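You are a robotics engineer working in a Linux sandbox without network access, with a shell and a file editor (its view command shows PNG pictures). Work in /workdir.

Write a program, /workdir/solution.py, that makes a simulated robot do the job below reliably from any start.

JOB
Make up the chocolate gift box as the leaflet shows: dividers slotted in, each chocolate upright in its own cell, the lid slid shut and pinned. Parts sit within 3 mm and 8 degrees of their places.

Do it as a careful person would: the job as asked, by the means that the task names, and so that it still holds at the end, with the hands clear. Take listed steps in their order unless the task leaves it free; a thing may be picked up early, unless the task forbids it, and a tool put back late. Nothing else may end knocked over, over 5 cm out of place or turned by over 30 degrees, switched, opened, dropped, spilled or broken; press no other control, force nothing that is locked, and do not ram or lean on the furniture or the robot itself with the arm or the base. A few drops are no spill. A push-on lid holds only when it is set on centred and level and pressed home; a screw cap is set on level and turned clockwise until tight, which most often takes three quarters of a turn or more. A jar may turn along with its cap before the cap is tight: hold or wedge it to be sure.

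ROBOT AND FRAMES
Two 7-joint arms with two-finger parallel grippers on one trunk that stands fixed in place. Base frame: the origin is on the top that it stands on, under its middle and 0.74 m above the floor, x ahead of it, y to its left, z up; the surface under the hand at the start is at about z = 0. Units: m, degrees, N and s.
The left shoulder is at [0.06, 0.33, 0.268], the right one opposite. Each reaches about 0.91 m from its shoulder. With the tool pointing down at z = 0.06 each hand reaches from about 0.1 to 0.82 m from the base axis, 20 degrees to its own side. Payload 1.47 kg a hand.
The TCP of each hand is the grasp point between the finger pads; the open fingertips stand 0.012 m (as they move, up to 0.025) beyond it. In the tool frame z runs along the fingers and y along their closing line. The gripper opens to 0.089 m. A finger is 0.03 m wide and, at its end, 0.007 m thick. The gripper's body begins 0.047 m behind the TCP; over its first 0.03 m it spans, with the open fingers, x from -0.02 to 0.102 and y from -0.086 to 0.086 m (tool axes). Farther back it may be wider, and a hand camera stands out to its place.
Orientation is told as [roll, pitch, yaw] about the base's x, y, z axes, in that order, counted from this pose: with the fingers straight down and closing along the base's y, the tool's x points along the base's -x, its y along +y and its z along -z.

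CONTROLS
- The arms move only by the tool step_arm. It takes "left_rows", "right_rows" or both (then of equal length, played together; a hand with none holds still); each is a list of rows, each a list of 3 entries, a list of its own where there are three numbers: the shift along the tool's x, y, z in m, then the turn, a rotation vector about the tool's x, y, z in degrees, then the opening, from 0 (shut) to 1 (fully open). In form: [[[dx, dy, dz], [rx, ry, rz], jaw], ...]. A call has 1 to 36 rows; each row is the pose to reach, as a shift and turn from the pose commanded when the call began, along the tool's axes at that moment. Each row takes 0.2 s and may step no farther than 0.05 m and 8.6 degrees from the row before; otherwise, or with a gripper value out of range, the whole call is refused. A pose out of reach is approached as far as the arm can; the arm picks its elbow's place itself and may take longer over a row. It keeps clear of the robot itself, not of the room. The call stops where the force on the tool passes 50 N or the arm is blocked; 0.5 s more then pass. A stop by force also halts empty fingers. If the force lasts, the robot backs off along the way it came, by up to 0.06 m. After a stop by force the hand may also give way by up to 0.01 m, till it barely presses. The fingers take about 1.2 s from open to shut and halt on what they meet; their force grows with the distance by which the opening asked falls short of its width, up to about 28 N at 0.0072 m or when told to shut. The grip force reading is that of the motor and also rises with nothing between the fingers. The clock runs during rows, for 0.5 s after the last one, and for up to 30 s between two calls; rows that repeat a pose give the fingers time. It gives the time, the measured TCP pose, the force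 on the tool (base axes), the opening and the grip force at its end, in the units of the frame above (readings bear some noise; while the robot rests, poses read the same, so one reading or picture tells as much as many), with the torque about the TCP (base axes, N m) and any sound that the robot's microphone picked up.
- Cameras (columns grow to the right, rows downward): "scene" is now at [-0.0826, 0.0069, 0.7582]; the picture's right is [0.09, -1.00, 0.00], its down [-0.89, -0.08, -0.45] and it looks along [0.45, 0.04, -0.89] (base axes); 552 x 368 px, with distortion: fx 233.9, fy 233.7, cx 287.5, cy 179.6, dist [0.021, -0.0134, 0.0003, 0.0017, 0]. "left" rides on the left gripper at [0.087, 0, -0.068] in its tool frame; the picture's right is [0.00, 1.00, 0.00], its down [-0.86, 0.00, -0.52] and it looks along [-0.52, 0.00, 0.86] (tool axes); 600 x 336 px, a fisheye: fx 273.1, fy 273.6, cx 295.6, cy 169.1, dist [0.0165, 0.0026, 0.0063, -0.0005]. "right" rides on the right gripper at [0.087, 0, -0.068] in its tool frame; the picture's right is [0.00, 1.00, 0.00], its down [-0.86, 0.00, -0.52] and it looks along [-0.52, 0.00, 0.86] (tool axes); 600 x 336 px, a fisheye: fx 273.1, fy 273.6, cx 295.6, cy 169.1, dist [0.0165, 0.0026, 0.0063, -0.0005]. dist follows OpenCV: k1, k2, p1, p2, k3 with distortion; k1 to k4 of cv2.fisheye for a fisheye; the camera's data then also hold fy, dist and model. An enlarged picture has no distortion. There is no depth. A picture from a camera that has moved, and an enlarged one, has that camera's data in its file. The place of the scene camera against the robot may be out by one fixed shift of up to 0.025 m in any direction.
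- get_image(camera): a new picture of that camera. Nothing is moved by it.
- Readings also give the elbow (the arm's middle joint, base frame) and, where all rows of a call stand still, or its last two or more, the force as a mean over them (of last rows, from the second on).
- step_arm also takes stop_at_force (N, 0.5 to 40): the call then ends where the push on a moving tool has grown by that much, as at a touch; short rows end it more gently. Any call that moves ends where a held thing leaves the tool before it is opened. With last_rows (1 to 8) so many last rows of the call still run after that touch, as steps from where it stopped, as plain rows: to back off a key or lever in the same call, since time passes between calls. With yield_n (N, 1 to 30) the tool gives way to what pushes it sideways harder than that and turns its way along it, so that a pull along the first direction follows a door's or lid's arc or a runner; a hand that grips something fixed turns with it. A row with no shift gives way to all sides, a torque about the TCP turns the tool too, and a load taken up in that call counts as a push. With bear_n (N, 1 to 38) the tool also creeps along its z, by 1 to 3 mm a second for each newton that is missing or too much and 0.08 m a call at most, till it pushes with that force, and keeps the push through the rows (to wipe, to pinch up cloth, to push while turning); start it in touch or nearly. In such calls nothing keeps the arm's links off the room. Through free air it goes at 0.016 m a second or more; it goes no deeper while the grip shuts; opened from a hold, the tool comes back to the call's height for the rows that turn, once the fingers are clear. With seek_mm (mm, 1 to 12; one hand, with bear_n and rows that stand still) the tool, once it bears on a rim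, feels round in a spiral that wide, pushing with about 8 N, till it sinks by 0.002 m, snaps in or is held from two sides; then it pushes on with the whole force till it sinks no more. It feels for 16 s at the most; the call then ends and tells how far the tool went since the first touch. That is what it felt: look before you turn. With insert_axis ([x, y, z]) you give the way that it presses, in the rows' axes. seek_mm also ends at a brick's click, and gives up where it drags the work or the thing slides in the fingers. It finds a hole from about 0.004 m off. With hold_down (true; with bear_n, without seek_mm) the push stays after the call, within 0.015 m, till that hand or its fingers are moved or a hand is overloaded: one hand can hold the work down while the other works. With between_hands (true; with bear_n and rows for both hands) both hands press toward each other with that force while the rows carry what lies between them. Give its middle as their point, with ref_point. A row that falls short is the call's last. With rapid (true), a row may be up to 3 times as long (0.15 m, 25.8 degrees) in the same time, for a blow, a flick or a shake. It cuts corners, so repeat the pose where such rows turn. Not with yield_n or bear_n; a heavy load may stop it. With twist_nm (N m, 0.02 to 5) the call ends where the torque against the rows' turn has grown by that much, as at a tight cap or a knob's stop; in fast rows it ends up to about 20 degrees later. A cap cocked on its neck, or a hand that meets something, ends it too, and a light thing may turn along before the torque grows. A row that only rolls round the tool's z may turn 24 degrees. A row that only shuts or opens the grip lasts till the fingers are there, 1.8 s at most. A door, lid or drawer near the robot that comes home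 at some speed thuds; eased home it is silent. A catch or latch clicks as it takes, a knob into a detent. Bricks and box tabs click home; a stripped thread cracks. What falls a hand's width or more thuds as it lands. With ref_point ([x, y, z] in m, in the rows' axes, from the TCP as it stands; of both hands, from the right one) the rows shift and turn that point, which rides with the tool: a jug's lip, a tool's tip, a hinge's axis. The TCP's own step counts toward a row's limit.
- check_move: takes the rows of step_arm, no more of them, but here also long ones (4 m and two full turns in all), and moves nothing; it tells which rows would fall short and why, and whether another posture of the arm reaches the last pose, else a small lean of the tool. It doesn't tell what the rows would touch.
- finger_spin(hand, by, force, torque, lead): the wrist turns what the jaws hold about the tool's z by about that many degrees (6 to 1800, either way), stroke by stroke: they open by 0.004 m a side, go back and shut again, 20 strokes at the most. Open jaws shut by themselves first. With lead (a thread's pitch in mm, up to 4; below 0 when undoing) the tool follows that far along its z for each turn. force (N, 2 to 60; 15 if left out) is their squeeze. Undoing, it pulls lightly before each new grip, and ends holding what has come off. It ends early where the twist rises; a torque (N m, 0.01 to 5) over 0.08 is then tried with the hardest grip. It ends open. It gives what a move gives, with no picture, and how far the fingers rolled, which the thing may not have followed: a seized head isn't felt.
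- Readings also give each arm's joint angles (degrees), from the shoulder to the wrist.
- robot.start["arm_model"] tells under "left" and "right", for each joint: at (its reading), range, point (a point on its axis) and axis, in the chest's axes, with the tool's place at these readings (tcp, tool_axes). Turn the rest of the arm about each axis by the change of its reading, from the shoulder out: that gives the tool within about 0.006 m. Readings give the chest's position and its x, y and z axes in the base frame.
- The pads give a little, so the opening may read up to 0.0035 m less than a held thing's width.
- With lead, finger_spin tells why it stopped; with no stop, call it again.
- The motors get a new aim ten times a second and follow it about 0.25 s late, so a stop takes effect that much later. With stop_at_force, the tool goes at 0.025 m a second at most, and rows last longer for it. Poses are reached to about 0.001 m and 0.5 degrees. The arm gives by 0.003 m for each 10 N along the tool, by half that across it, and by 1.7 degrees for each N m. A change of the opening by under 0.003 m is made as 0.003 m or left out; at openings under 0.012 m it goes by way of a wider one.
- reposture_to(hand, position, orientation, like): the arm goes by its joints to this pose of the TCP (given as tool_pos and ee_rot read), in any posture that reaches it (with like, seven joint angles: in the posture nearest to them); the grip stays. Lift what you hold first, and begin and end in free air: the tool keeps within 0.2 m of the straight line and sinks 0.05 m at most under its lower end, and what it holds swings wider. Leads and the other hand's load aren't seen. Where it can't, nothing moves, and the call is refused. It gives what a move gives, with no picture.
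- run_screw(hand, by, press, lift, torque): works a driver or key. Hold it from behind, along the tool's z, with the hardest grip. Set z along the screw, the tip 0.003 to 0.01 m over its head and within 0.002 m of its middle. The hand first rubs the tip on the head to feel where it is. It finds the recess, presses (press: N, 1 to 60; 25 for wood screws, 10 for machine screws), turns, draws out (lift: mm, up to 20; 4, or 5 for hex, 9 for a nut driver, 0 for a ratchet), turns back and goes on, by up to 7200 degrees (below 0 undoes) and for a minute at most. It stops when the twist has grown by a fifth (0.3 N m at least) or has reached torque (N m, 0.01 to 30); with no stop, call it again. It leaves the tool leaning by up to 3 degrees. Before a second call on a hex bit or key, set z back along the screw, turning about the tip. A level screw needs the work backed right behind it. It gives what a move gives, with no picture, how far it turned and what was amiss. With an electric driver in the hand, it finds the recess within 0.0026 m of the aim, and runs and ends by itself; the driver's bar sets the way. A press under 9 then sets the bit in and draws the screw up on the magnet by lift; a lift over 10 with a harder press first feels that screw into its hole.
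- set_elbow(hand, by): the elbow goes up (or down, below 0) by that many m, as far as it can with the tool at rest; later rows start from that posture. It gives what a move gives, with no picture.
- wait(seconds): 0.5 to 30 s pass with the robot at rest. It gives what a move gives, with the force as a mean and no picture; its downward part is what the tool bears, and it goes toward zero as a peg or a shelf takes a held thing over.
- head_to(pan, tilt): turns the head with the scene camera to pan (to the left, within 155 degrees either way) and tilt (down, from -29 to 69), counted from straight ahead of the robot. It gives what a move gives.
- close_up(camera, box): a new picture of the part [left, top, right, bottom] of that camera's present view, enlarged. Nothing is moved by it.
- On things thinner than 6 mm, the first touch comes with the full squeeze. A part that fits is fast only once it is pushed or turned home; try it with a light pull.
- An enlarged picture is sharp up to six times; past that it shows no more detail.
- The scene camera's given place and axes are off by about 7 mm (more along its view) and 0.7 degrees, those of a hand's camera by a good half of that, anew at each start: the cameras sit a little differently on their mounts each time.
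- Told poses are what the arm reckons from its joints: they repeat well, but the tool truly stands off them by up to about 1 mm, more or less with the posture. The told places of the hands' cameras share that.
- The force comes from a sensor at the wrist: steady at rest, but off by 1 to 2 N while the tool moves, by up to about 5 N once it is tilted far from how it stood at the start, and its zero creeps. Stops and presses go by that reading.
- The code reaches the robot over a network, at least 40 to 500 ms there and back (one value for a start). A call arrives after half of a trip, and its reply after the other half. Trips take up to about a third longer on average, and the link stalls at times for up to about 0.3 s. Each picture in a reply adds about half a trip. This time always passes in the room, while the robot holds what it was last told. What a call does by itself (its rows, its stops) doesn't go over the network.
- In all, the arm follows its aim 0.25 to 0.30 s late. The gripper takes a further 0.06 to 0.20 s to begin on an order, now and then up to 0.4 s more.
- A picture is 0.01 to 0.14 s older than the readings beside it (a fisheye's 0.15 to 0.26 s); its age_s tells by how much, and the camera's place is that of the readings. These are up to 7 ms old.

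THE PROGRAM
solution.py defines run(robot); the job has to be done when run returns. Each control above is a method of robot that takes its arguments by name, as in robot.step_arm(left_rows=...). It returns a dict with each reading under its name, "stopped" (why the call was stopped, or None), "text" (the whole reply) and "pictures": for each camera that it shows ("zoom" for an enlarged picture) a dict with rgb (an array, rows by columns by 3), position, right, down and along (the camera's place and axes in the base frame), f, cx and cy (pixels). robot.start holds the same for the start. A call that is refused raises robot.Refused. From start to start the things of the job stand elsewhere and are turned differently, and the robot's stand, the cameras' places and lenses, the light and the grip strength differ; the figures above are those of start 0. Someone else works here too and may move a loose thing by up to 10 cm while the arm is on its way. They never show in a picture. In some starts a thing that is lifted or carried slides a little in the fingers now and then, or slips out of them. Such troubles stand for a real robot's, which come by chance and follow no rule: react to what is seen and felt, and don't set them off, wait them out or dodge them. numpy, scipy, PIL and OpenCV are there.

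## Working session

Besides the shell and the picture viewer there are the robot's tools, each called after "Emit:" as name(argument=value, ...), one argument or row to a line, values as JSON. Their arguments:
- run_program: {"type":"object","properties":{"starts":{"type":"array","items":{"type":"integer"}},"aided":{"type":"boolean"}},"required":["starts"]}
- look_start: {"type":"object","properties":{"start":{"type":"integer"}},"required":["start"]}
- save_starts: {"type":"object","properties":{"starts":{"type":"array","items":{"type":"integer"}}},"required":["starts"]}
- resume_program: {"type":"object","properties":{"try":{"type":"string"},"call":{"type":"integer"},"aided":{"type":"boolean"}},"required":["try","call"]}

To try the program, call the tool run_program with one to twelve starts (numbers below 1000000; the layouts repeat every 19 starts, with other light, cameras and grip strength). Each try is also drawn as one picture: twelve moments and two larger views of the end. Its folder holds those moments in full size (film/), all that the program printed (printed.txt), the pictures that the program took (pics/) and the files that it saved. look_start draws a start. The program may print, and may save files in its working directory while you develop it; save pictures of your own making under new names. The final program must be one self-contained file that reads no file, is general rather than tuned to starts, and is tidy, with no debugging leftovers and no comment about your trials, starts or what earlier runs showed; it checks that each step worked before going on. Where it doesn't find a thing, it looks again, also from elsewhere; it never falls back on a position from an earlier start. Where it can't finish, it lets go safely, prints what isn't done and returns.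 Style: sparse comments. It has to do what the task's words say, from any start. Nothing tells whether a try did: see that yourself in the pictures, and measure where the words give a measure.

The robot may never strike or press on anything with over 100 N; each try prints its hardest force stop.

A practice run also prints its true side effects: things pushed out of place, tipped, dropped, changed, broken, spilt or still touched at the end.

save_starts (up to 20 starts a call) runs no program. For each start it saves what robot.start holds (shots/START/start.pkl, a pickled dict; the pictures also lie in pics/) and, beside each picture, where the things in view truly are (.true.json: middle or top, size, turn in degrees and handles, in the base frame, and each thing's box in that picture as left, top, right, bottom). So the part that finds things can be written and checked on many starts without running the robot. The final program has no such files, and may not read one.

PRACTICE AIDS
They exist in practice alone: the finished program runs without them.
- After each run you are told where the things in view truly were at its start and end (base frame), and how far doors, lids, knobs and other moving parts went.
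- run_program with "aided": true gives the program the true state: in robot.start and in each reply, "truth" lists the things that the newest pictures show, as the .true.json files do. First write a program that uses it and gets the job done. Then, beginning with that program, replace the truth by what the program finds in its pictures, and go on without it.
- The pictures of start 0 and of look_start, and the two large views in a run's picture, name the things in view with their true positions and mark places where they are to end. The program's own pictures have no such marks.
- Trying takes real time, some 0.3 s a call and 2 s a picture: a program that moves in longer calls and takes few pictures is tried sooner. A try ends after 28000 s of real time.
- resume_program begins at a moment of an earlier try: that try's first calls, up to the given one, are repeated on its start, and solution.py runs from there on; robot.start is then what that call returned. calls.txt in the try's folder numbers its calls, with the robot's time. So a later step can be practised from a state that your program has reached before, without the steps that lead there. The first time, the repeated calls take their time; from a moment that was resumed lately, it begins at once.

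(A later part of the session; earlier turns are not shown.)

```bash
cd /workdir && wc -l src/* && cat src/50_find.py && cat src/70_job.py
```

```text
   129 src/10_head.py
   152 src/15_shapes.py
    97 src/17_things.py
   195 src/20_arm.py
   201 src/30_vision.py
   131 src/35_round.py
    84 src/37_boards.py
   234 src/40_plan.py
   199 src/50_find.py
   290 src/60_handle.py
   604 src/70_job.py
    11 src/80_run.py
    30 src/base0.py
    39 src/dbg0.py
    27 src/e1.py
    23 src/e10.py
    28 src/e11.py
    31 src/e12.py
    19 src/e13.py
     3 src/e14.py
    25 src/e15.py
    19 src/e16.py
    39 src/e2.py
    32 src/e3.py
    17 src/e4.py
    27 src/e5.py
     8 src/e6.py
    13 src/e7.py
    20 src/e8.py
    14 src/e9.py
     1 src/subs.py
  2742 total
# ---------------------------------------------------------------- finding things

ON_TABLE = (0.01, 0.01, 0.7 * MM, 0.2, 0.2, 3)
ANYHOW = (0.01, 0.01, 0.01, 0.5, 0.5, 3)


def kind_at(views, middle):
    """Which chocolate, if not the pin, the pictures show at a place."""
    ball = middle + 14 * MM * DIRECTIONS[::10]
    near = [view for view in views if view.sees(ball).mean() > 0.8] or views

    def share(colours):
        return max(view.shows(colours, ball).mean() for view in near)

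    signs = {MOSS: share("green"), TOADSTOOL: 2 * share("red"), ACORN: 50 * share("gold"),
             STUMP: share("bark cocoa brown wood"), SNOWDROP: 0.15}
    kind = max(signs, key=signs.get)
    return PIN if kind is TOADSTOOL and share("red") < 0.35 else kind


def table_extent(views, room):
    mosaic = Mosaic(views, 0, room.low, room.high, 5 * MM)
    table = np.float32(coloured(mosaic.tones, "table"))
    _, labels, stats, _ = cv2.connectedComponentsWithStats(np.uint8(cv2.blur(table, (7, 7)) > 0.5))
    large = 1 + np.flatnonzero(stats[1:, cv2.CC_STAT_AREA] > 0.15 * stats[1:, cv2.CC_STAT_AREA].max())
    return np.percentile(mosaic.points[np.isin(labels, large), :2], (0.2, 99.8), axis=0)


class Finder(Mover):
    """Finds the things with the hands' cameras."""

    def __init__(self, robot):
        super().__init__(robot)
        self.box, self.views, self.surveys = None, [], 0

    def overview(self, hand, x, y):
        poses = []
        for dx, turn in itertools.product((0, 0.04, -0.04, 0.08), (0, 20, -20, 180)):
            poses.append(hand.chain.looking_at((x + dx, y, 0), 0.46, turn - 90 * hand.chain.sense, 0))
        self.reach(hand, poses, 2.0 * np.arange(len(poses)), gap=FULL_OPENING)
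        hand.rest()
        return hand.picture(np.array([0, -0.13, 1]), 37)

    def find_table(self):
        """Finds the table's edges and colour, each arm keeping to its own side."""
        views = []
        for hand in self.hands:
            hand.move(shifted(hand.aim, max(0.0, 0.34 - hand.aim[2, 3]) * Z))
        for hand in self.hands:
            goal = pose(hand.chain.shoulder + (0.34, 0, 0.09), tool_axes(180, 15))
            if not self.follow(hand, goal, hand.chain.posture(goal)[0][0]):
                raise Setback("the arms cannot get to look at the table")
            hand.rest()
            hand.table_tint = table_tint([hand.picture(Z, 35)])
            views.append(hand.picture(np.array([0, -0.2, 1]), 55))
        (_, self.room.low[1]), self.room.high = table_extent(views, self.room)

    def spot(self, views, kind, yaws=(0,), near=None, without=(), z=0.0):
        """The thing of this kind, standing at height z, that the pictures show best, and how well it matches."""
        low, high = (self.room.low, self.room.high) if near is None else (near[:2] - 0.25, near[:2] + 0.25)
        T, _ = Mosaic(views, z + kind.z, low, high, 4 * MM, without).best_match(kind.patches, yaws)
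        size = norm(kind.shape.points[:, :2]).max() + 0.03
        mosaic = Mosaic(views, z + kind.z, T[:2, 3] - size, T[:2, 3] + size, size / 130, without)
        T, score = mosaic.best_match(kind.patches, heading(T[:3, 0]) + np.arange(-3, 4) if len(yaws) > 1 else yaws)
        return Thing(kind, shifted(T, z * Z)), score

    def box_in(self, view, spread=ON_TABLE, heights=(0,)):
        """The box's pose from one picture taken from above."""
        box, score = best_of(self.spot([view], BOX, range(0, 180, 5), self.box.middle, z=z) for z in heights)
        fits = [fit_edges([view], BOX.shape, box.T @ flat_pose(0, 0, turn, z), spread)
                for turn in (0, 90, 180, 270) for z in (-spread[2] / 2, 0, spread[2] / 2)]
        T, share = max(fits, key=lambda fit: fit[1] + 0.04 * view.hand.calibrated * fit[0][:3, 0] @ self.box.T[:3, 0])
        note("box_in", round(score, 2), np.reshape([f[1] for f in fits], (4, -1)).max(1))
        if score < 0.4 or share < 0.5:
            raise Setback("the box is not where it was")
        return T

    def calibrate(self, hand):
        """Finds the errors of the hand's camera mount and joints, from pictures of the box from all sides."""
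        doubt = np.r_[[4 * MM] * 3, [0.3] * 3, [0.15] * 7, 0.02, 0.02, 5]
        noise = np.array([0.15 * MM, 0.15 * MM, 0.25 * MM, 0.06, 0.06, 0.04])
        sightings = []

        def adopt(x):
            mount, hand.offsets, box = np.split(x * doubt, (6, 13))
            hand.mount = nudged(np.eye(4), mount)
            return flat_pose(*self.box.T[:2, 3] + box[:2], heading(self.box.T[:3, 0]) + box[2])

        def misses(x):
            box = adopt(x)
            return np.concatenate([x, *(offset(box, view.locate() @ seen) / noise for view, seen in sightings)])

        for radius, distance, slants in ((0.135, 0.3, (0, 12)), (0.11, 0.22, (38, 28))):
            sides = []
            for _ in range(3):
                view = self.look(hand, self.box.middle, radius, distance, slants,
                                 lambda _, side: sum(max(0, 110 - abs(wrap(side - other))) for other in sides) / 10)
                sides.append(heading(hand.T[:3, 0]))
                if len(sightings) < 3:
                    self.box.T = self.box_in(view, ANYHOW, np.arange(-0.024, 0.025, 0.006))
                T, _ = fit_edges([view], BOX.shape, fit_edges([view], BOX.shape, self.box.T, ANYHOW)[0], ANYHOW, 1.5 * MM)
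                sightings.append((view, inv(view.T) @ T))
            fit = least_squares(misses, np.zeros(16), method="lm")
            note("cal worst %.1f" % abs(fit.fun).max())
            if abs(fit.fun).max() > 6:
                adopt(np.zeros(16))
                raise Setback(f"the {hand.side} camera's pictures of the box disagree")
            self.box.T = adopt(fit.x)
        hand.rest()
        hand.aim, hand.calibrated = hand.T, True
        note("cal", hand.side, mm(hand.mount), hand.offsets, mm(self.box.T)[[0, 1, 5]])

    def survey(self):
        """Looks over the whole table, each time from other places."""
        room = self.room
        dx, dy = ((0, 0), (0.06, 0.06), (-0.05, -0.05))[self.surveys % 3]
        self.surveys += 1
        ys = np.linspace(room.low[1] + 0.25, room.high[1] - 0.25, 4) + dy
        x = np.clip(room.high[0] - 0.44, 0.24, 0.32) + dx
        self.views = [self.overview(hand, x, y) for hand, part in zip(self.hands, (ys[:2], ys[:1:-1])) for y in part]
        # The fingers hide the middle in both of the inner pictures.
        self.views.append(self.overview(self.hands_for(np.array([x, ys.mean(), 0]))[0], x, ys.mean()))
        self.take_stock()

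    def take_stock(self):
        """Notes what the survey's pictures show."""
        room, views, things = self.room, self.views, []
        for view in views:
            view.locate()
        searches = {BOX: range(0, 180, 5), LEAFLET: range(-60, 61, 3), RACK: range(0, 180, 5), LID: range(0, 360, 4),
                    SLAB: range(0, 90, 5), HOLDER: (0,)}
        for kind, yaws in searches.items():
            thing, score = self.spot(views, kind, yaws, without=[t for t in things if t.kind is not LID])
            note(kind.name, round(score, 2), mm(thing.T)[[0, 1, 5]])
            if kind is BOX and self.box and norm(thing.middle - self.box.middle) < 0.025:
                things.append(self.box)
            elif score > 0.45 * sum(patch[3] for patch in kind.patches):
                things.append(thing)
            elif kind is BOX:
                raise Setback("the box is nowhere to be seen")
        things += [Thing(RACK_FULL, t.T) for t in things if t.kind is RACK]
        gaudy = [t for t in things if t.kind in (BOX, LEAFLET)] + room.fixtures
        wooden = [t for t in things if t.kind in (RACK_FULL, HOLDER)] + [Thing(BAR, t.T) for t in things if t.kind is LID]
        shiny = [t for t in things if t.kind in (LID, SLAB)]
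        low = np.array([table_extent(views, room)[0, 0], room.low[1]])
        for colours, least, border, without in (("green red gold", 0.2, 0.01, gaudy),
                                                (f"gold cream {STUMP.colours}", 0.42, 0.03, gaudy + wooden),
                                                ("pale cream", 0.5, 0.05, gaudy + wooden + shiny)):
            mosaic = Mosaic(views, 16 * MM, low + (border, 0.01), room.high - 0.02, 2 * MM, without)
            for _ in range(12):
                for thing in things:
                    mosaic.erase(thing.T[:3, 3], (thing.kind in SMALL) * 20 * MM)
                T, score = mosaic.best_match([patch(colours, (-11, 11), (-11, 11), 14)])
                if score < least:
                    break
                middle = T[:3, 3] + 16 * MM * Z
                things.append(Thing(kind_at(views, middle), pose(middle)))
                note(things[-1].kind.name, round(score, 2), mm(T)[[0, 1]])
        if self.box and self.box.T[:3, 0] @ things[0].T[:3, 0] < 0:
            things[0].T = things[0].T @ flat_pose(0, 0, 180)
        room.things, self.box = things, things[0]

    def screens(self, thing):
        return screens_of(other for other in self.room.things + self.room.fixtures if other is not thing)

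    def with_either_hand(self, thing, action):
        for hand in self.hands_for(thing.middle):
            with contextlib.suppress(NoWay):
                return action(hand)
        raise NoWay(f"neither hand can get at the {thing.kind.name}")

    def look_down_on(self, thing, radius):
        return self.with_either_hand(thing, lambda hand: self.look(hand, thing.middle, radius, 0.28, (0, 10, 20, 35)))

    def find_box(self, hand):
        self.box.T = self.box_in(self.look(hand, self.box.middle, 0.135, 0.3, (0, 12)))

    def inspect(self, hand, thing, slants=(55, 45, 30, 15)):
        """Finds the pose of a chocolate or the pin from close pictures, taken from different sides."""
        middle, views, outlines = thing.T[:3, 3], [], []
        steps = np.arange(0.02, 0.15, 0.008)[:, None]

        def cost(eye, side):
            sight = unit(eye - middle)
            hidden = self.room.headroom(middle - 0.01 * Z + steps * sight, 12 * MM, [thing]).min() < 0
            behind = np.maximum(middle + 0.029 * Z - steps[:5] * sight, (-9, -9, 0.013))
            cluttered = self.room.headroom(behind, 12 * MM, [thing]).min() < 0
            return 6 * hidden + 2 * cluttered + sum(max(0, 55 - angle_between(sight, view.eye - middle)) / 3 for view in views)

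        while len(views) < 4:
            views.append(self.look(hand, middle, 0.05, 0.21, slants, cost))
            outlines.append(outline_near(views[-1], thing.kind, middle))
            if len(views) > 1:
                T, share, lead = fit_round(views, outlines, thing.kind, middle, self.screens(thing))
                note("inspect", thing.kind.name, mm(T)[:3], "tilt %.0f share %.2f lead %.2f" % (angle_between(T[:3, 2], Z), share, lead))
                if share > 0.55 and lead > 0.12 * (3.9 - len(views)):
                    thing.T = pose(T[:3, 3]) if angle_between(T[:3, 2], Z) < 7 and thing.kind is not PIN else level(T)
                    return
        raise Setback(f"the pictures of the {thing.kind.name} disagree")
# ---------------------------------------------------------------- the job

# The fingertips stay above the dividers, at this height.
TIP_LEVEL = 25.9 * MM


def turns_of(T, step):
    return np.array([T @ flat_pose(0, 0, yaw) for yaw in range(0, 360, step)])


def finger_ends(poses, gap):
    points = hand_points(round(gap, 3))[0]
    return carried(poses, points[points[:, 2] > 0])


def wall_clearance(poses, gap):
    """How far the fingers stay from the box at these tool poses in its frame."""
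    return BOX.shape.distance(finger_ends(poses, gap)).min(1)


def rail_grips():
    grips = Grips((0, 0, 43.7 * MM), 6.85 * MM, (0, 180), depths=(5,))
    grips.poses = np.concatenate([flat_pose(*rail) @ grips.poses for rail in ((0, 0.072, 0), (0, -0.072, 0), (-0.0766, 0, 90))])
    grips.costs = np.zeros(len(grips.poses))
    return grips


def righting_grips(thing):
    """Grips by which a chocolate can be stood up, then any."""
    grips = Grips(-3 * MM * Z, 2 * thing.shape.radius, range(0, 360, 15), range(-180, 180, 5), (0, -5, 5, -9, 9), (4, 7))
    lean = np.clip(grips.lean, -35, 60)
    fall = (15 + grips.aside * np.sign(lean)) * np.sin(np.radians(abs(lean))) + grips.depth * np.cos(np.radians(lean)) - 8
    grips.costs = abs(grips.lean - lean) / 5 + np.maximum(fall, 0) / 3 + abs(grips.aside) / 10 + abs(lean) / 60 - grips.depth / 6
    yield grips
    yield from plain_grips(thing)


MIDDLE_GRIPS = Grips((0, 0, 0), 3 * MM, (0, 180), range(-30, 31, 10), (0,), (1.3, 0, -2, -4, -6))
MIDDLE_GRIPS.costs = abs(MIDDLE_GRIPS.lean) / 3 - MIDDLE_GRIPS.depth


def off_middle(grips):
    """How far from a divider's middle the fingertips are in these grips."""
    return abs(grips[..., 0, 3] + fingertip(0) * grips[..., 0, 2])


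def fallen_grips(divider):
    """Grips from above all along a divider: best in the middle if it stands upright, else near an end."""
    roll = 90 * round(roll_of(divider.T) / 90)
    width, depths = (19.7 * MM, (1.3, 0.4, -0.5, -1.3)) if roll % 180 else (3 * MM, (1.3, -2, -5))
    grips = Grips((0, 0, 0), width, (0, 180), range(-40, 41, 10), (0, -15, 15), depths)
    points = np.linspace(-X, X, 19) * (divider.shape.half - 3 * MM)
    grips.poses = np.concatenate([pose(point, rot(-roll * X)) @ grips.poses for point in points])
    out = off_middle(grips.poses) / MM
    grips.costs = np.tile(abs(grips.lean) / 4 - grips.depth, len(points))
    grips.costs += np.where(out > 44, abs(out - 56) / 8, 12) if roll else np.where(out < 4, 0, 12 + out / 20)
    grips.costs[out > divider.shape.half / MM + 7] = np.inf
    return grips


class Job(Handler):
    def __init__(self, robot):
        super().__init__(robot)
        self.done, self.attempt, self.ready = {}, 0, False
        # The last two come of pictures that show too little to work with.
        self.troubles = Setback, robot.Refused, ValueError, cv2.error

    def lacking(self):
        return [kind for k, (kind, _) in enumerate(STEPS) if k not in self.done]

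    def surplus(self, kind):
        return len(self.room.all(kind)) - self.lacking().count(kind)

    def contents(self):
        return [Thing(BAR if kind is LID else kind, self.box.T @ place) for kind, place in self.done.values()]

    def loose(self, kind):
        """The thing of this kind that lies most freely, or another one after two attempts."""
< truncated lines 310-563 >
... thing, place):
        """Draws a chocolate by its top to the middle of its cell."""
        z = TIP_LEVEL - place[2, 3]
        grips = Grips(z * Z, 2 * np.interp(z, thing.shape.z, thing.shape.r), range(0, 360, 15), (0,), range(-10, 11, 2))
        miss = (inv(self.box.T) @ thing.T - place)[:3, 3] * (1, 1, 0)
        poses, gap = shifted(place, miss) @ grips.poses, grips.width + 3 * MM
        if wall_clearance(poses, gap).max() < MM:
            self.stroke(thing, -1.5 * self.box.T[:3, :3] @ miss, heading(self.box.T[:3, 0]))
            return
        costs = 2 * self.tightness(poses, gap, 2 * MM) + self.tightness(place @ grips.poses, gap, 2 * MM) + (grips.aside / 8) ** 2
        k = self.reach(hand, self.box.T @ poses, costs - 2 * abs(poses[:, :3, 1] @ unit(miss)), HOVER, gap)
        if self.lower(hand, self.box.T @ poses[k], 0.025, 2) < 3 * MM:
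            hand.jaws(grips.width - 6 * MM, dwell=3)
            note("pinch", thing.kind.name, grips.aside[k], miss @ poses[k][:3, :3] * 1e3, round(grips.width, 4), hand.opening, hand.squeeze, hand.force)
            hand.move(self.box.T @ place @ grips.poses[k], step=MM)
            note("  drawn", hand.opening, hand.squeeze, hand.force)
            hand.jaws(gap, dwell=3)
        self.lift(hand)

    # Lid and pin

    def take_lid(self, place):
        self.room.forget(self.room.all(RACK_FULL))
        lid = self.loose(LID)
        view = self.look_down_on(lid, 0.14)
        lid.T = self.spot([view], LID, range(0, 360, 4), lid.middle)[0].T
        along = heading(lid.T[:3, 1])
        views = [view, self.look(view.hand, lid.middle, 0.12, 0.25, (30, 20), lambda _, side: abs(wrap(side - along, 180)) / 15)]
        # One that has been dropped may lean on something.
        lid.T, _ = best_of(fit_edges(views, LID.shape, lid.T @ turned(np.eye(4), pitch * Y, (PIN_X, 0, 0.015)),
                                     (3 * MM, 3 * MM, 3 * MM, 1, 3, 2))
                           for pitch in range(-8, 33, 4))
        note("LID", mm(lid.T), round(_, 2))
        if lid.tilt < 1.5:
            lid.T = flat_pose(*lid.T[:2, 3], heading(lid.T[:3, 0]))
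        self.refit(views, lid, ON_TABLE)
        check(lid)
        grips = Grips((PIN_X, 0, 4 * MM), 11.1 * MM, (90, 270), range(-30, 31, 5), (0,), np.arange(0, -8, -1.3))
        corner_depth = grips.depth + 15 * np.sin(np.radians(abs(grips.lean)))
        grips.costs = np.where(corner_depth < 0.1, abs(grips.lean) / 3 - grips.depth, np.inf)
        hand, grip = self.approach(lid, grips, 14 * MM, [[self.box.T @ shifted(place, by)] for by in grid((0, 152), zs=(0, 30))])
        self.refit([hand.picture(np.array([0, -0.1, 1]), 33)], lid, STANDING)
        self.grasp(hand, lid, grip, grips.width, grips.width)
        return hand

    def slide_lid(self, kind, place):
        """Sets the lid's front edge on the ledge in the mouth of the grooves and pushes it home."""
        hand = self.take_lid(place)
        load = hand.load

        def at(out, up=0, dip=0, aside=0):
            lid = shifted(place, np.array([out, aside, up]) * MM)
            return self.box.T @ turned(lid, -dip * Y, apply(lid, -0.0755 * X)) @ inv(load.T)

        def sight():
            views = [hand.picture_of(apply(hand.T @ load.T, x * X), 0.09) for x in (0.05, -0.09)]
            self.sight_load(hand, views, (MM, MM, MM, 0.5, 1, 0.5), shifts=grid(ys=(0, -4, 4), zs=(0, -4)))

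        self.reach(hand, [at(149, 0, 2)], above=0.03)
        hand.rest()
        for aside in (0, 1.2, -1.2, 2.4, -2.4):
            sight()
            hand.move(at(149, 9, 2, aside), step=0.005)
            if self.lower(hand, at(149, -1, 2, aside), force=2) < 3.5 * MM:
                break
            hand.move(at(149, 9, 2, aside))
        else:
            raise Setback("the lid does not come down on its ledge")
        way = [(140, -0.5, 2), (125, 0, 1), (100,), (80,), (60,)]
        for k, stage in enumerate(way):
            before = self.box.middle
            stuck = hand.move(at(*stage), step=0.004, stop_at_force=8)
            view = hand.picture_of(apply(self.box.T, (0.04, 0, 0.04)), 0.09)
            self.refit([view], self.box, screens=screens_of([Thing(BAR, hand.T @ load.T), *self.contents()]),
                       shifts=grid(range(-24, 1, 4)), least=0)
            note("lid", stage[0], hand.force, mm(inv(self.box.T @ place) @ hand.T @ load.T))
            if stuck or norm(self.box.middle - before) > 6 * MM:
                hand.move(*[at(*stage) for stage in way[k::-1]], at(155, 0, 2), step=0.005, stop_at_force=15)
                raise Setback("the lid sticks in its grooves")
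        # Loose between the fingers, the lid finds its own height.
        hand.load = None
        hand.jaws(hand.opening + 5 * MM, dwell=3)
        hand.move(at(-4), step=0.004, stop_at_force=8)
        note("lid home", hand.force, hand.opening)
        self.let_go(hand, 6 * MM)
        self.room.things.append(Thing(BAR, self.box.T @ place))
        return hand

    def push_lid(self, hand, lid, place):
        out = offset(self.box.T @ place, lid.T)[0]
        self.push(hand, apply(lid.T, (0.091, 0, 0.012)), -(out + 6 * MM) * lid.T[:3, 0],
                  heading(lid.T[:3, 1]) + np.array([0, 180]), 8)

    def pin_views(self, hand):
        """Pictures of the held pin; the other hand, if it can get there, sees best how it has pivoted between the fingers."""
        other, across, views = self.other(hand), heading(hand.T[:3, 1]), []
        with contextlib.suppress(NoWay):
            views.append(self.look(other, apply(hand.T @ hand.load.T, -0.04 * Z), 0.09, 0.26, (65, 55),
                                   lambda _, side: abs(wrap(side - across, 180)) / 15))
        self.park(other)
        hand.rest()
        own = hand.picture(Z, 33)
        for view in views:
            view.screens += own.screens
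            view.T = moved_with(view.T, *(fit_edges([each], BOX.shape, self.box.T, NEARLY)[0] for each in (view, own)))
        return [own, *views]

    def set_pin(self, kind, place):
        grips = Grips(-2 * MM * Z, 18 * MM, range(0, 360, 15), range(-35, 21, 5), (0, -4, 4, -7, 7, -10, 10), (3, 5))
        grips.costs = abs(grips.lean) / 30 + abs(grips.aside) / 5 - grips.depth / 3
        hand = self.take_upright(self.loose(PIN), lambda pin: [grips], plain_grips, lambda tilt: abs(tilt - 78) / 5)
        places = turns_of(shifted(place, 9 * MM * Z), 10)
        poses = self.box.T @ places @ inv(hand.load.T)
        place = places[self.reach(hand, poses, self.crowding(poses, hand.opening + 8 * MM), 0.04)]
        held = self.sight_load(hand, self.pin_views(hand), (2 * MM, 2 * MM, 0.7 * MM, 4, 4, 0.01))
        goal = moved_with(hand.T, held.T, self.box.T @ place)
        for aside in grid((0, 2, -2)):
            trial = shifted(goal, rot(heading(goal[:3, 0]) * Z) @ aside)
            hand.move(shifted(trial, 0.028 * Z), step=0.01)
            left = self.lower(hand, trial, 0.03)
            note("pin left", round(left * 1e3, 1), hand.force)
            if left < 5 * MM:
                self.let_go(hand, 8 * MM)
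                return hand
            hand.move(shifted(trial, 0.028 * Z), step=0.01)
        raise Setback("the pin does not go into its hole")

    def press_pin(self, hand, pin, place):
        self.push(hand, apply(pin.T, 0.012 * Z), (place[2, 3] - pin.T[2, 3] - 7 * MM) * Z, range(0, 360, 15), 8)

    # Things that have fallen into the box

    def box_views(self, hand, target, count):
        diagonal, views = heading(self.box.T[:3, 0]) + 45, []
        for _ in range(count):
            views.append(self.look(hand, target, 0.105, 0.22, (20, 12), lambda eye, side: abs(wrap(side - diagonal, 90)) / 10
                                   + max((40 * (0.15 - norm(eye - view.eye)) for view in views), default=0)))
        return views

    def stray_in_box(self, hand, kind):
        """A thing of this kind that lies in or on the box where it does not belong, or None."""
        views = self.box_views(hand, self.box.middle, 4)
        self.refit(views, self.box, screens=screens_of(self.contents()), shifts=grid((0, -4, 4), (0, -4, 4)))
        places = grid(range(-78, 79, 2), range(-74, 75, 2), range(12, 56, 2) if LID in self.lacking() else range(46, 62, 2))
        T = find_among(views, kind, [self.box, *self.contents()], apply(self.box.T, places))
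        if T is None:
            return None
        stray = Thing(kind, level(T))
        note("STRAY", kind.name, apply(inv(self.box.T), stray.middle) * 1e3, round(stray.tilt))
        check(stray)
        at_home = any(other is kind and norm(offset(self.box.T @ place, T)[:3]) < 0.014 for other, place in STEPS)
        return None if at_home and stray.tilt < 12 else stray

    def work_loose(self, stray, packed):
        """Makes room for the fingers: takes out the short divider beside a stray thing, or draws the thing into the gap."""
        middle = apply(inv(self.box.T), stray.middle) * (1, 1, 0)

        def parts_at(gap, kinds, reach):
            return [k for k, (kind, place) in self.done.items() if kind in kinds and all(abs(place[:2, 3] - gap[:2]) < reach)]

        gap = min(grid((-23.5, 23.5), (-44, 0, 44)), key=lambda gap: norm((gap - middle) * (1, 3, 0))
                  + 0.03 * len(parts_at(gap, HOLDS, 0.03)) + 0.015 * len(parts_at(gap, [SHORT], (MM, 1))))
        if in_the_way := parts_at(gap, [SHORT], (MM, 1)):
            divider = packed[in_the_way[0]]
            grips = fallen_grips(divider)
            hand, grip = self.approach(divider, grips, 5 * MM)
            del self.done[in_the_way[0]]
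            self.ready = False
            self.grasp(hand, divider, grip, grips.width, grips.width)
            self.set_down(hand)
        else:
            way = unit(gap - middle) * min(1.5 * norm(gap - middle), 0.025)
            self.stroke(stray, self.box.T[:3, :3] @ way, heading(self.box.T[:3, 0]))

    def clear_box(self, kind):
        """If a thing of this kind has fallen into the box, puts it back on the table."""
        for _ in range(12):
            stray = self.with_either_hand(self.box, lambda hand: self.stray_in_box(hand, kind))
            if stray is None:
                return
            packed = {k: Thing(part, self.box.T @ place) for k, (part, place) in self.done.items()}
            self.room.things += [stray, *packed.values()]
            try:
                yaws = heading(self.box.T[:3, 0]) + np.arange(0, 360, 10)
                if hand := self.take_round(stray, plain_grips(stray, yaws, (5, 2) if kind is PIN else (7, 5))):
                    self.set_down(hand)
                    return
                self.work_loose(stray, packed)
            finally:
                self.room.forget([stray, *packed.values()])
        raise Setback(f"the {kind.name} cannot be got out of the box")

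    # The steps

    def measure(self, hand, kind, place):
        """The part as it sits at its place in the box, or None if it is not there."""
        views = self.box_views(hand, apply(self.box.T, place[:3, 3] * (0.5, 0.5, 1) + 0.04 * X * (kind is LID)), 2)
        part = Thing(BAR if kind is LID else kind, self.box.T @ place)
        self.refit(views, self.box, screens=screens_of([part, *self.contents()]), shifts=grid((0, -4, 4), (0, -4, 4)))
        part.T = self.box.T @ place
        if kind in DIVIDERS:
            spread, shifts = (0.5 * MM, 0.5 * MM, 2 * MM, 2, 3, 0.3), grid(zs=range(0, 21, 3))
        elif kind is LID:
            spread, shifts = (3 * MM, MM, 0.5 * MM, 0.3, 0.3, 0.3), grid(range(0, 61, 3))
        elif kind is PIN:
            spread, shifts = (MM, MM, 3 * MM, 2, 2, 0.01), grid(zs=range(0, 16, 3))
        else:
            spread, shifts = (3 * MM, 3 * MM, 0.3 * MM, 1, 1, 0.01), grid(range(-6, 7, 3), range(-6, 7, 3))
        least = 0.44 if kind in SMALL else 0.78 if kind is LID else 0.55
        with contextlib.suppress(Setback):
            self.refit(views, part, spread, screens_of([self.box, *self.contents()]), 2.5 * MM, shifts, least)
            note("CHECK", kind.name, mm(inv(self.box.T @ place) @ part.T))
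            check(part)
            return part
        return None

    def settle(self, hand, kind, place):
        """Tells whether the part is in the box, and nudges it to its place if it is a little off."""
        nudge = {LONG: self.seat_divider, SHORT: self.seat_divider,
                 LID: self.push_lid, PIN: self.press_pin}.get(kind, self.centre_chocolate)
        for allowed in (1.8, 1.8, 1.8, 2, 2.2, 2.4, 2.6, 3):
            part = self.measure(hand, kind, place)
            if part is None:
                return False
            ends = grid((-60, 60)) if kind in DIVIDERS else grid()
            if norm(apply(part.T, ends) - apply(self.box.T @ place, ends)).max() < allowed * MM:
                return True
            nudge(hand, part, place)
        raise Setback(f"the {kind.name} does not sit in its place")

    def add(self, kind, place, again):
        put_in = {LONG: self.slot_divider, SHORT: self.slot_divider,
                  LID: self.slide_lid, PIN: self.set_pin}.get(kind, self.pack_chocolate)
        if (again or self.attempt) and self.settle(self.hands_for(self.box.middle)[self.attempt % 2], kind, place):
            return
        if kind is not PIN:
            self.make_room()
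        if not self.settle(put_in(kind, place), kind, place):
            raise Setback(f"the {kind.name} is not to be seen in its place")

    def take_step(self, k):
        """Gets a part into its place, or sees that it still is there; tells whether that worked."""
        again = self.done.pop(k, None)
        for self.attempt in range(8):
            try:
                note("STEP", STEPS[k][0].name, mm(STEPS[k][1])[:2], "again" * bool(again))
                if not self.ready:
                    self.get_ready(STEPS[k][0])
                if not all(self.take_step(undone) for undone in range(k) if undone not in self.done):
                    break
                self.add(*STEPS[k], again)
            except self.troubles as setback:
                print(f"Setback with the {STEPS[k][0].name}: {setback}.")
                self.ready = False
            else:
                self.done[k] = STEPS[k]
                return True
        return False

    def work(self):
        *filling, lid, pin = range(len(STEPS))
        # Before the lid goes on, all is looked over once more: the dividers, then the chocolates from the corners inward.
        review = sorted(filling, key=lambda k: (STEPS[k][0] in HOLDS, -norm(STEPS[k][1][:2, 3])))
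        return all(self.take_step(k) for k in (*filling, *review, lid, pin))

    def withdraw(self):
        with contextlib.suppress(*self.troubles):
            self.free_hands()
        for hand in self.hands:
            with contextlib.suppress(*self.troubles):
                if hand.load:
                    self.unload(hand)
                self.park(hand)
```

```bash
cd /workdir && sed -n 70,215p src/70_job.py
```

```text
    def surplus(self, kind):
        return len(self.room.all(kind)) - self.lacking().count(kind)

    def contents(self):
        return [Thing(BAR if kind is LID else kind, self.box.T @ place) for kind, place in self.done.values()]

    def loose(self, kind):
        """The thing of this kind that lies most freely, or another one after two attempts."""
        things = sorted(self.room.all(kind),
                        key=lambda t: sum(self.room.headroom(t.middle[None], r, [t])[0] < 0 for r in (0.02, 0.03, 0.04)))
        if not things:
            raise Setback(f"no {kind.name} is to be seen")
        return things[self.attempt // 2 % len(things)]

    def look_twice(self):
        """Looks closely where the survey shows too many of a kind, and behind the large things if it shows too few."""
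        surplus = {kind: self.surplus(kind) for kind in SMALL}
        doubtful = [kind for kind in SMALL if surplus[kind] > 0] + [BOX, RACK, HOLDER, LID, SLAB] * (min(surplus.values()) < 0)
        for thing in self.room.all(*doubtful):
            with contextlib.suppress(NoWay):
                self.views.append(self.look_down_on(thing, 0.08 if thing.kind in SMALL else 0.18))
        if doubtful:
            note("LOOK TWICE", {k.name: v for k, v in surplus.items() if v})
            self.take_stock()

    def free_hands(self):
        for hand in self.hands:
            if hand.T[2, 3] < 0.09:
                self.lift(hand)
        for hand in self.hands:
            with contextlib.suppress(NoWay):
                if hand.load and hand.load.kind is LID:
                    self.put_back(hand)
                elif hand.load:
                    self.set_down(hand)
            if hand.load:
                self.unload(hand)

    def get_ready(self, wanted):
        """Frees the hands and finds everything anew."""
        self.free_hands()
        if self.left.table_tint is None:
            self.find_table()
        for hand in self.hands * (self.attempt > 1):
            self.park(hand)
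        self.survey()
        for hand in (self.left, self.right):
            if not hand.calibrated:
                self.calibrate(hand)
                self.take_stock()
        self.look_twice()
        self.with_either_hand(self.box, self.find_box)
        self.room.things += [thing for thing in self.contents() if thing.kind is BAR]
        self.ready = True
        for kind in SMALL:
            if self.done and (self.surplus(kind) < 0 or kind is wanted and self.attempt > 1):
                self.clear_box(kind)

    def make_room(self):
        """Draws the box aside if the hands cannot get at all its cells or the lid's way into it is not free."""
        room, box = self.room, self.box
        way = np.concatenate([LID.shape.points + by for by in grid((80, 155), zs=[LEDGE / MM])])

        def roomy(T, spare):
            apart = min(norm((T[:3, 3] - hand.chain.shoulder)[:2]) for hand in self.hands)
            return apart > 0.245 + spare and room.headroom(apply(T, way), spare, room.all(BOX, *SMALL)).min() > 0

        def unhindered(T):
            path = carried(np.array(between(box.T, T, 0.01)), BOX.shape.points)
            return room.headroom(path + 5 * MM * Z, 3 * MM, [box]).min() > 0

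        if roomy(box.T, 10 * MM):
            return
        moves = sorted(itertools.product(range(-100, 101, 5), range(-100, 101, 5), range(-12, 13, 4)),
                       key=lambda m: norm(np.multiply(m, (1, 1, 4))))
        places = (box.T @ flat_pose(x * MM, y * MM, yaw) for x, y, yaw in moves)
        place = next((T for T in places if roomy(T, 18 * MM) and unhindered(T)), None)
        if place is not None:
            with contextlib.suppress(NoWay):
                self.drag(box, rail_grips(), place, 7 * MM)
                self.with_either_hand(box, self.find_box)

    def sight_load(self, hand, views, spread, **how):
        """Measures the held thing and the box in the same pictures; returns the thing."""
        held = Thing(hand.load.kind, hand.T @ hand.load.T)
        self.refit(views, held, spread, screens_of([self.box]), **how)
        self.refit(views, self.box, screens=screens_of([held, *self.contents()][held.kind is LID:]))
        hand.load.T = inv(hand.T) @ held.T
        check(held)
        return held

    # Dividers

    def read_rack(self):
        """Notes which dividers stand in the rack's slots; returns the picture of it."""
        rack = self.loose(RACK)
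        view = self.look_down_on(rack, 0.13)
        rack.T = self.spot([view], RACK, range(0, 180, 5), rack.middle)[0].T
        self.refit([view], rack, ON_TABLE)
        self.room.forget(self.room.all(RACK_FULL, *DIVIDERS))
        self.room.things += filter(None, (divider_in(view, rack.T @ slot) for slot in SLOTS))
        note("slot ", [t.kind.name for t in self.room.all(*DIVIDERS)])
        return view

    def fallen_divider(self, kind, rack_view):
        """Finds a divider that is neither in the rack nor in its place."""
        room, hand, rack = self.room, rack_view.hand, self.loose(RACK)
        known = room.all(BOX, RACK, HOLDER, LEAFLET, *DIVIDERS) + [Thing(BAR, lid.T) for lid in room.all(LID)] + self.contents()

        def from_beside(T, radius, distance, turn):
            return self.look(hand, T[:3, 3], radius, distance, (30, 20),
                             lambda _, side: abs(wrap(side - heading(T[:3, 0]) - turn)) / 15)

        T, _ = find_stray([*self.views, rack_view, from_beside(rack.T, 0.2, 0.32, 90 * (-1) ** self.attempt)], kind, known)
        hand = self.hands_for(T[:3, 3])[0]
        views = [self.look(hand, T[:3, 3], 0.12, 0.25, (0, 10)), *(from_beside(T, 0.12, 0.25, turn) for turn in (90, -90))]
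        T, share = find_stray(views, kind, known)
        note("FALLEN", mm(T)[:3], "roll %.0f share %.2f" % (roll_of(T), share))
        if share < 0.55:
            raise Setback(f"the {kind.name} is nowhere to be seen")
        # The fingers will set a slight roll right; and the survey may have taken bits of it for small things.
        divider = Thing(kind, T @ pose(axes=rot(-np.clip(wrap(roll_of(T), 90), -15, 15) * X)))
        room.forget(thing for thing in room.all(*SMALL)
                    if norm((apply(T, grid(range(-65, 66, 5))) - thing.middle)[:, :2]).min() < 15 * MM)
        room.things.append(divider)
        self.ready = False
        check(divider)
        return divider

    def draw_free(self, divider, grips, play):
        """Draws a divider, best along its length, to where the fingers have room for one of the grips."""
        def cost(way):
            path = carried(np.array(between(divider.T, shifted(divider.T, way), 5 * MM)), grid(range(-70, 71, 5)))
            touches = np.sum(self.room.headroom(path + 4 * MM * Z, 5 * MM, [divider, *self.room.zones]) < 0, 1)
            costs = grips.costs + self.crowding(shifted(divider.T, way) @ grips.poses, grips.width + play, [divider])
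            return min(costs.min(), 25) + 30 * (touches.max() > touches[0] + 2) - 6 * abs(unit(way) @ divider.T[:3, 0])

        along = heading(divider.T[:3, 0])
        self.stroke(divider, 1.2 * min((0.03 * toward(along + turn) for turn in range(0, 360, 45)), key=cost), along)

    def take_fallen(self, divider):
        grips = fallen_grips(divider)
        upright, flat = abs(roll_of(divider.T)) < 45, grips.width > 5 * MM
        play = (7 if flat else 14) * MM
        try:
```

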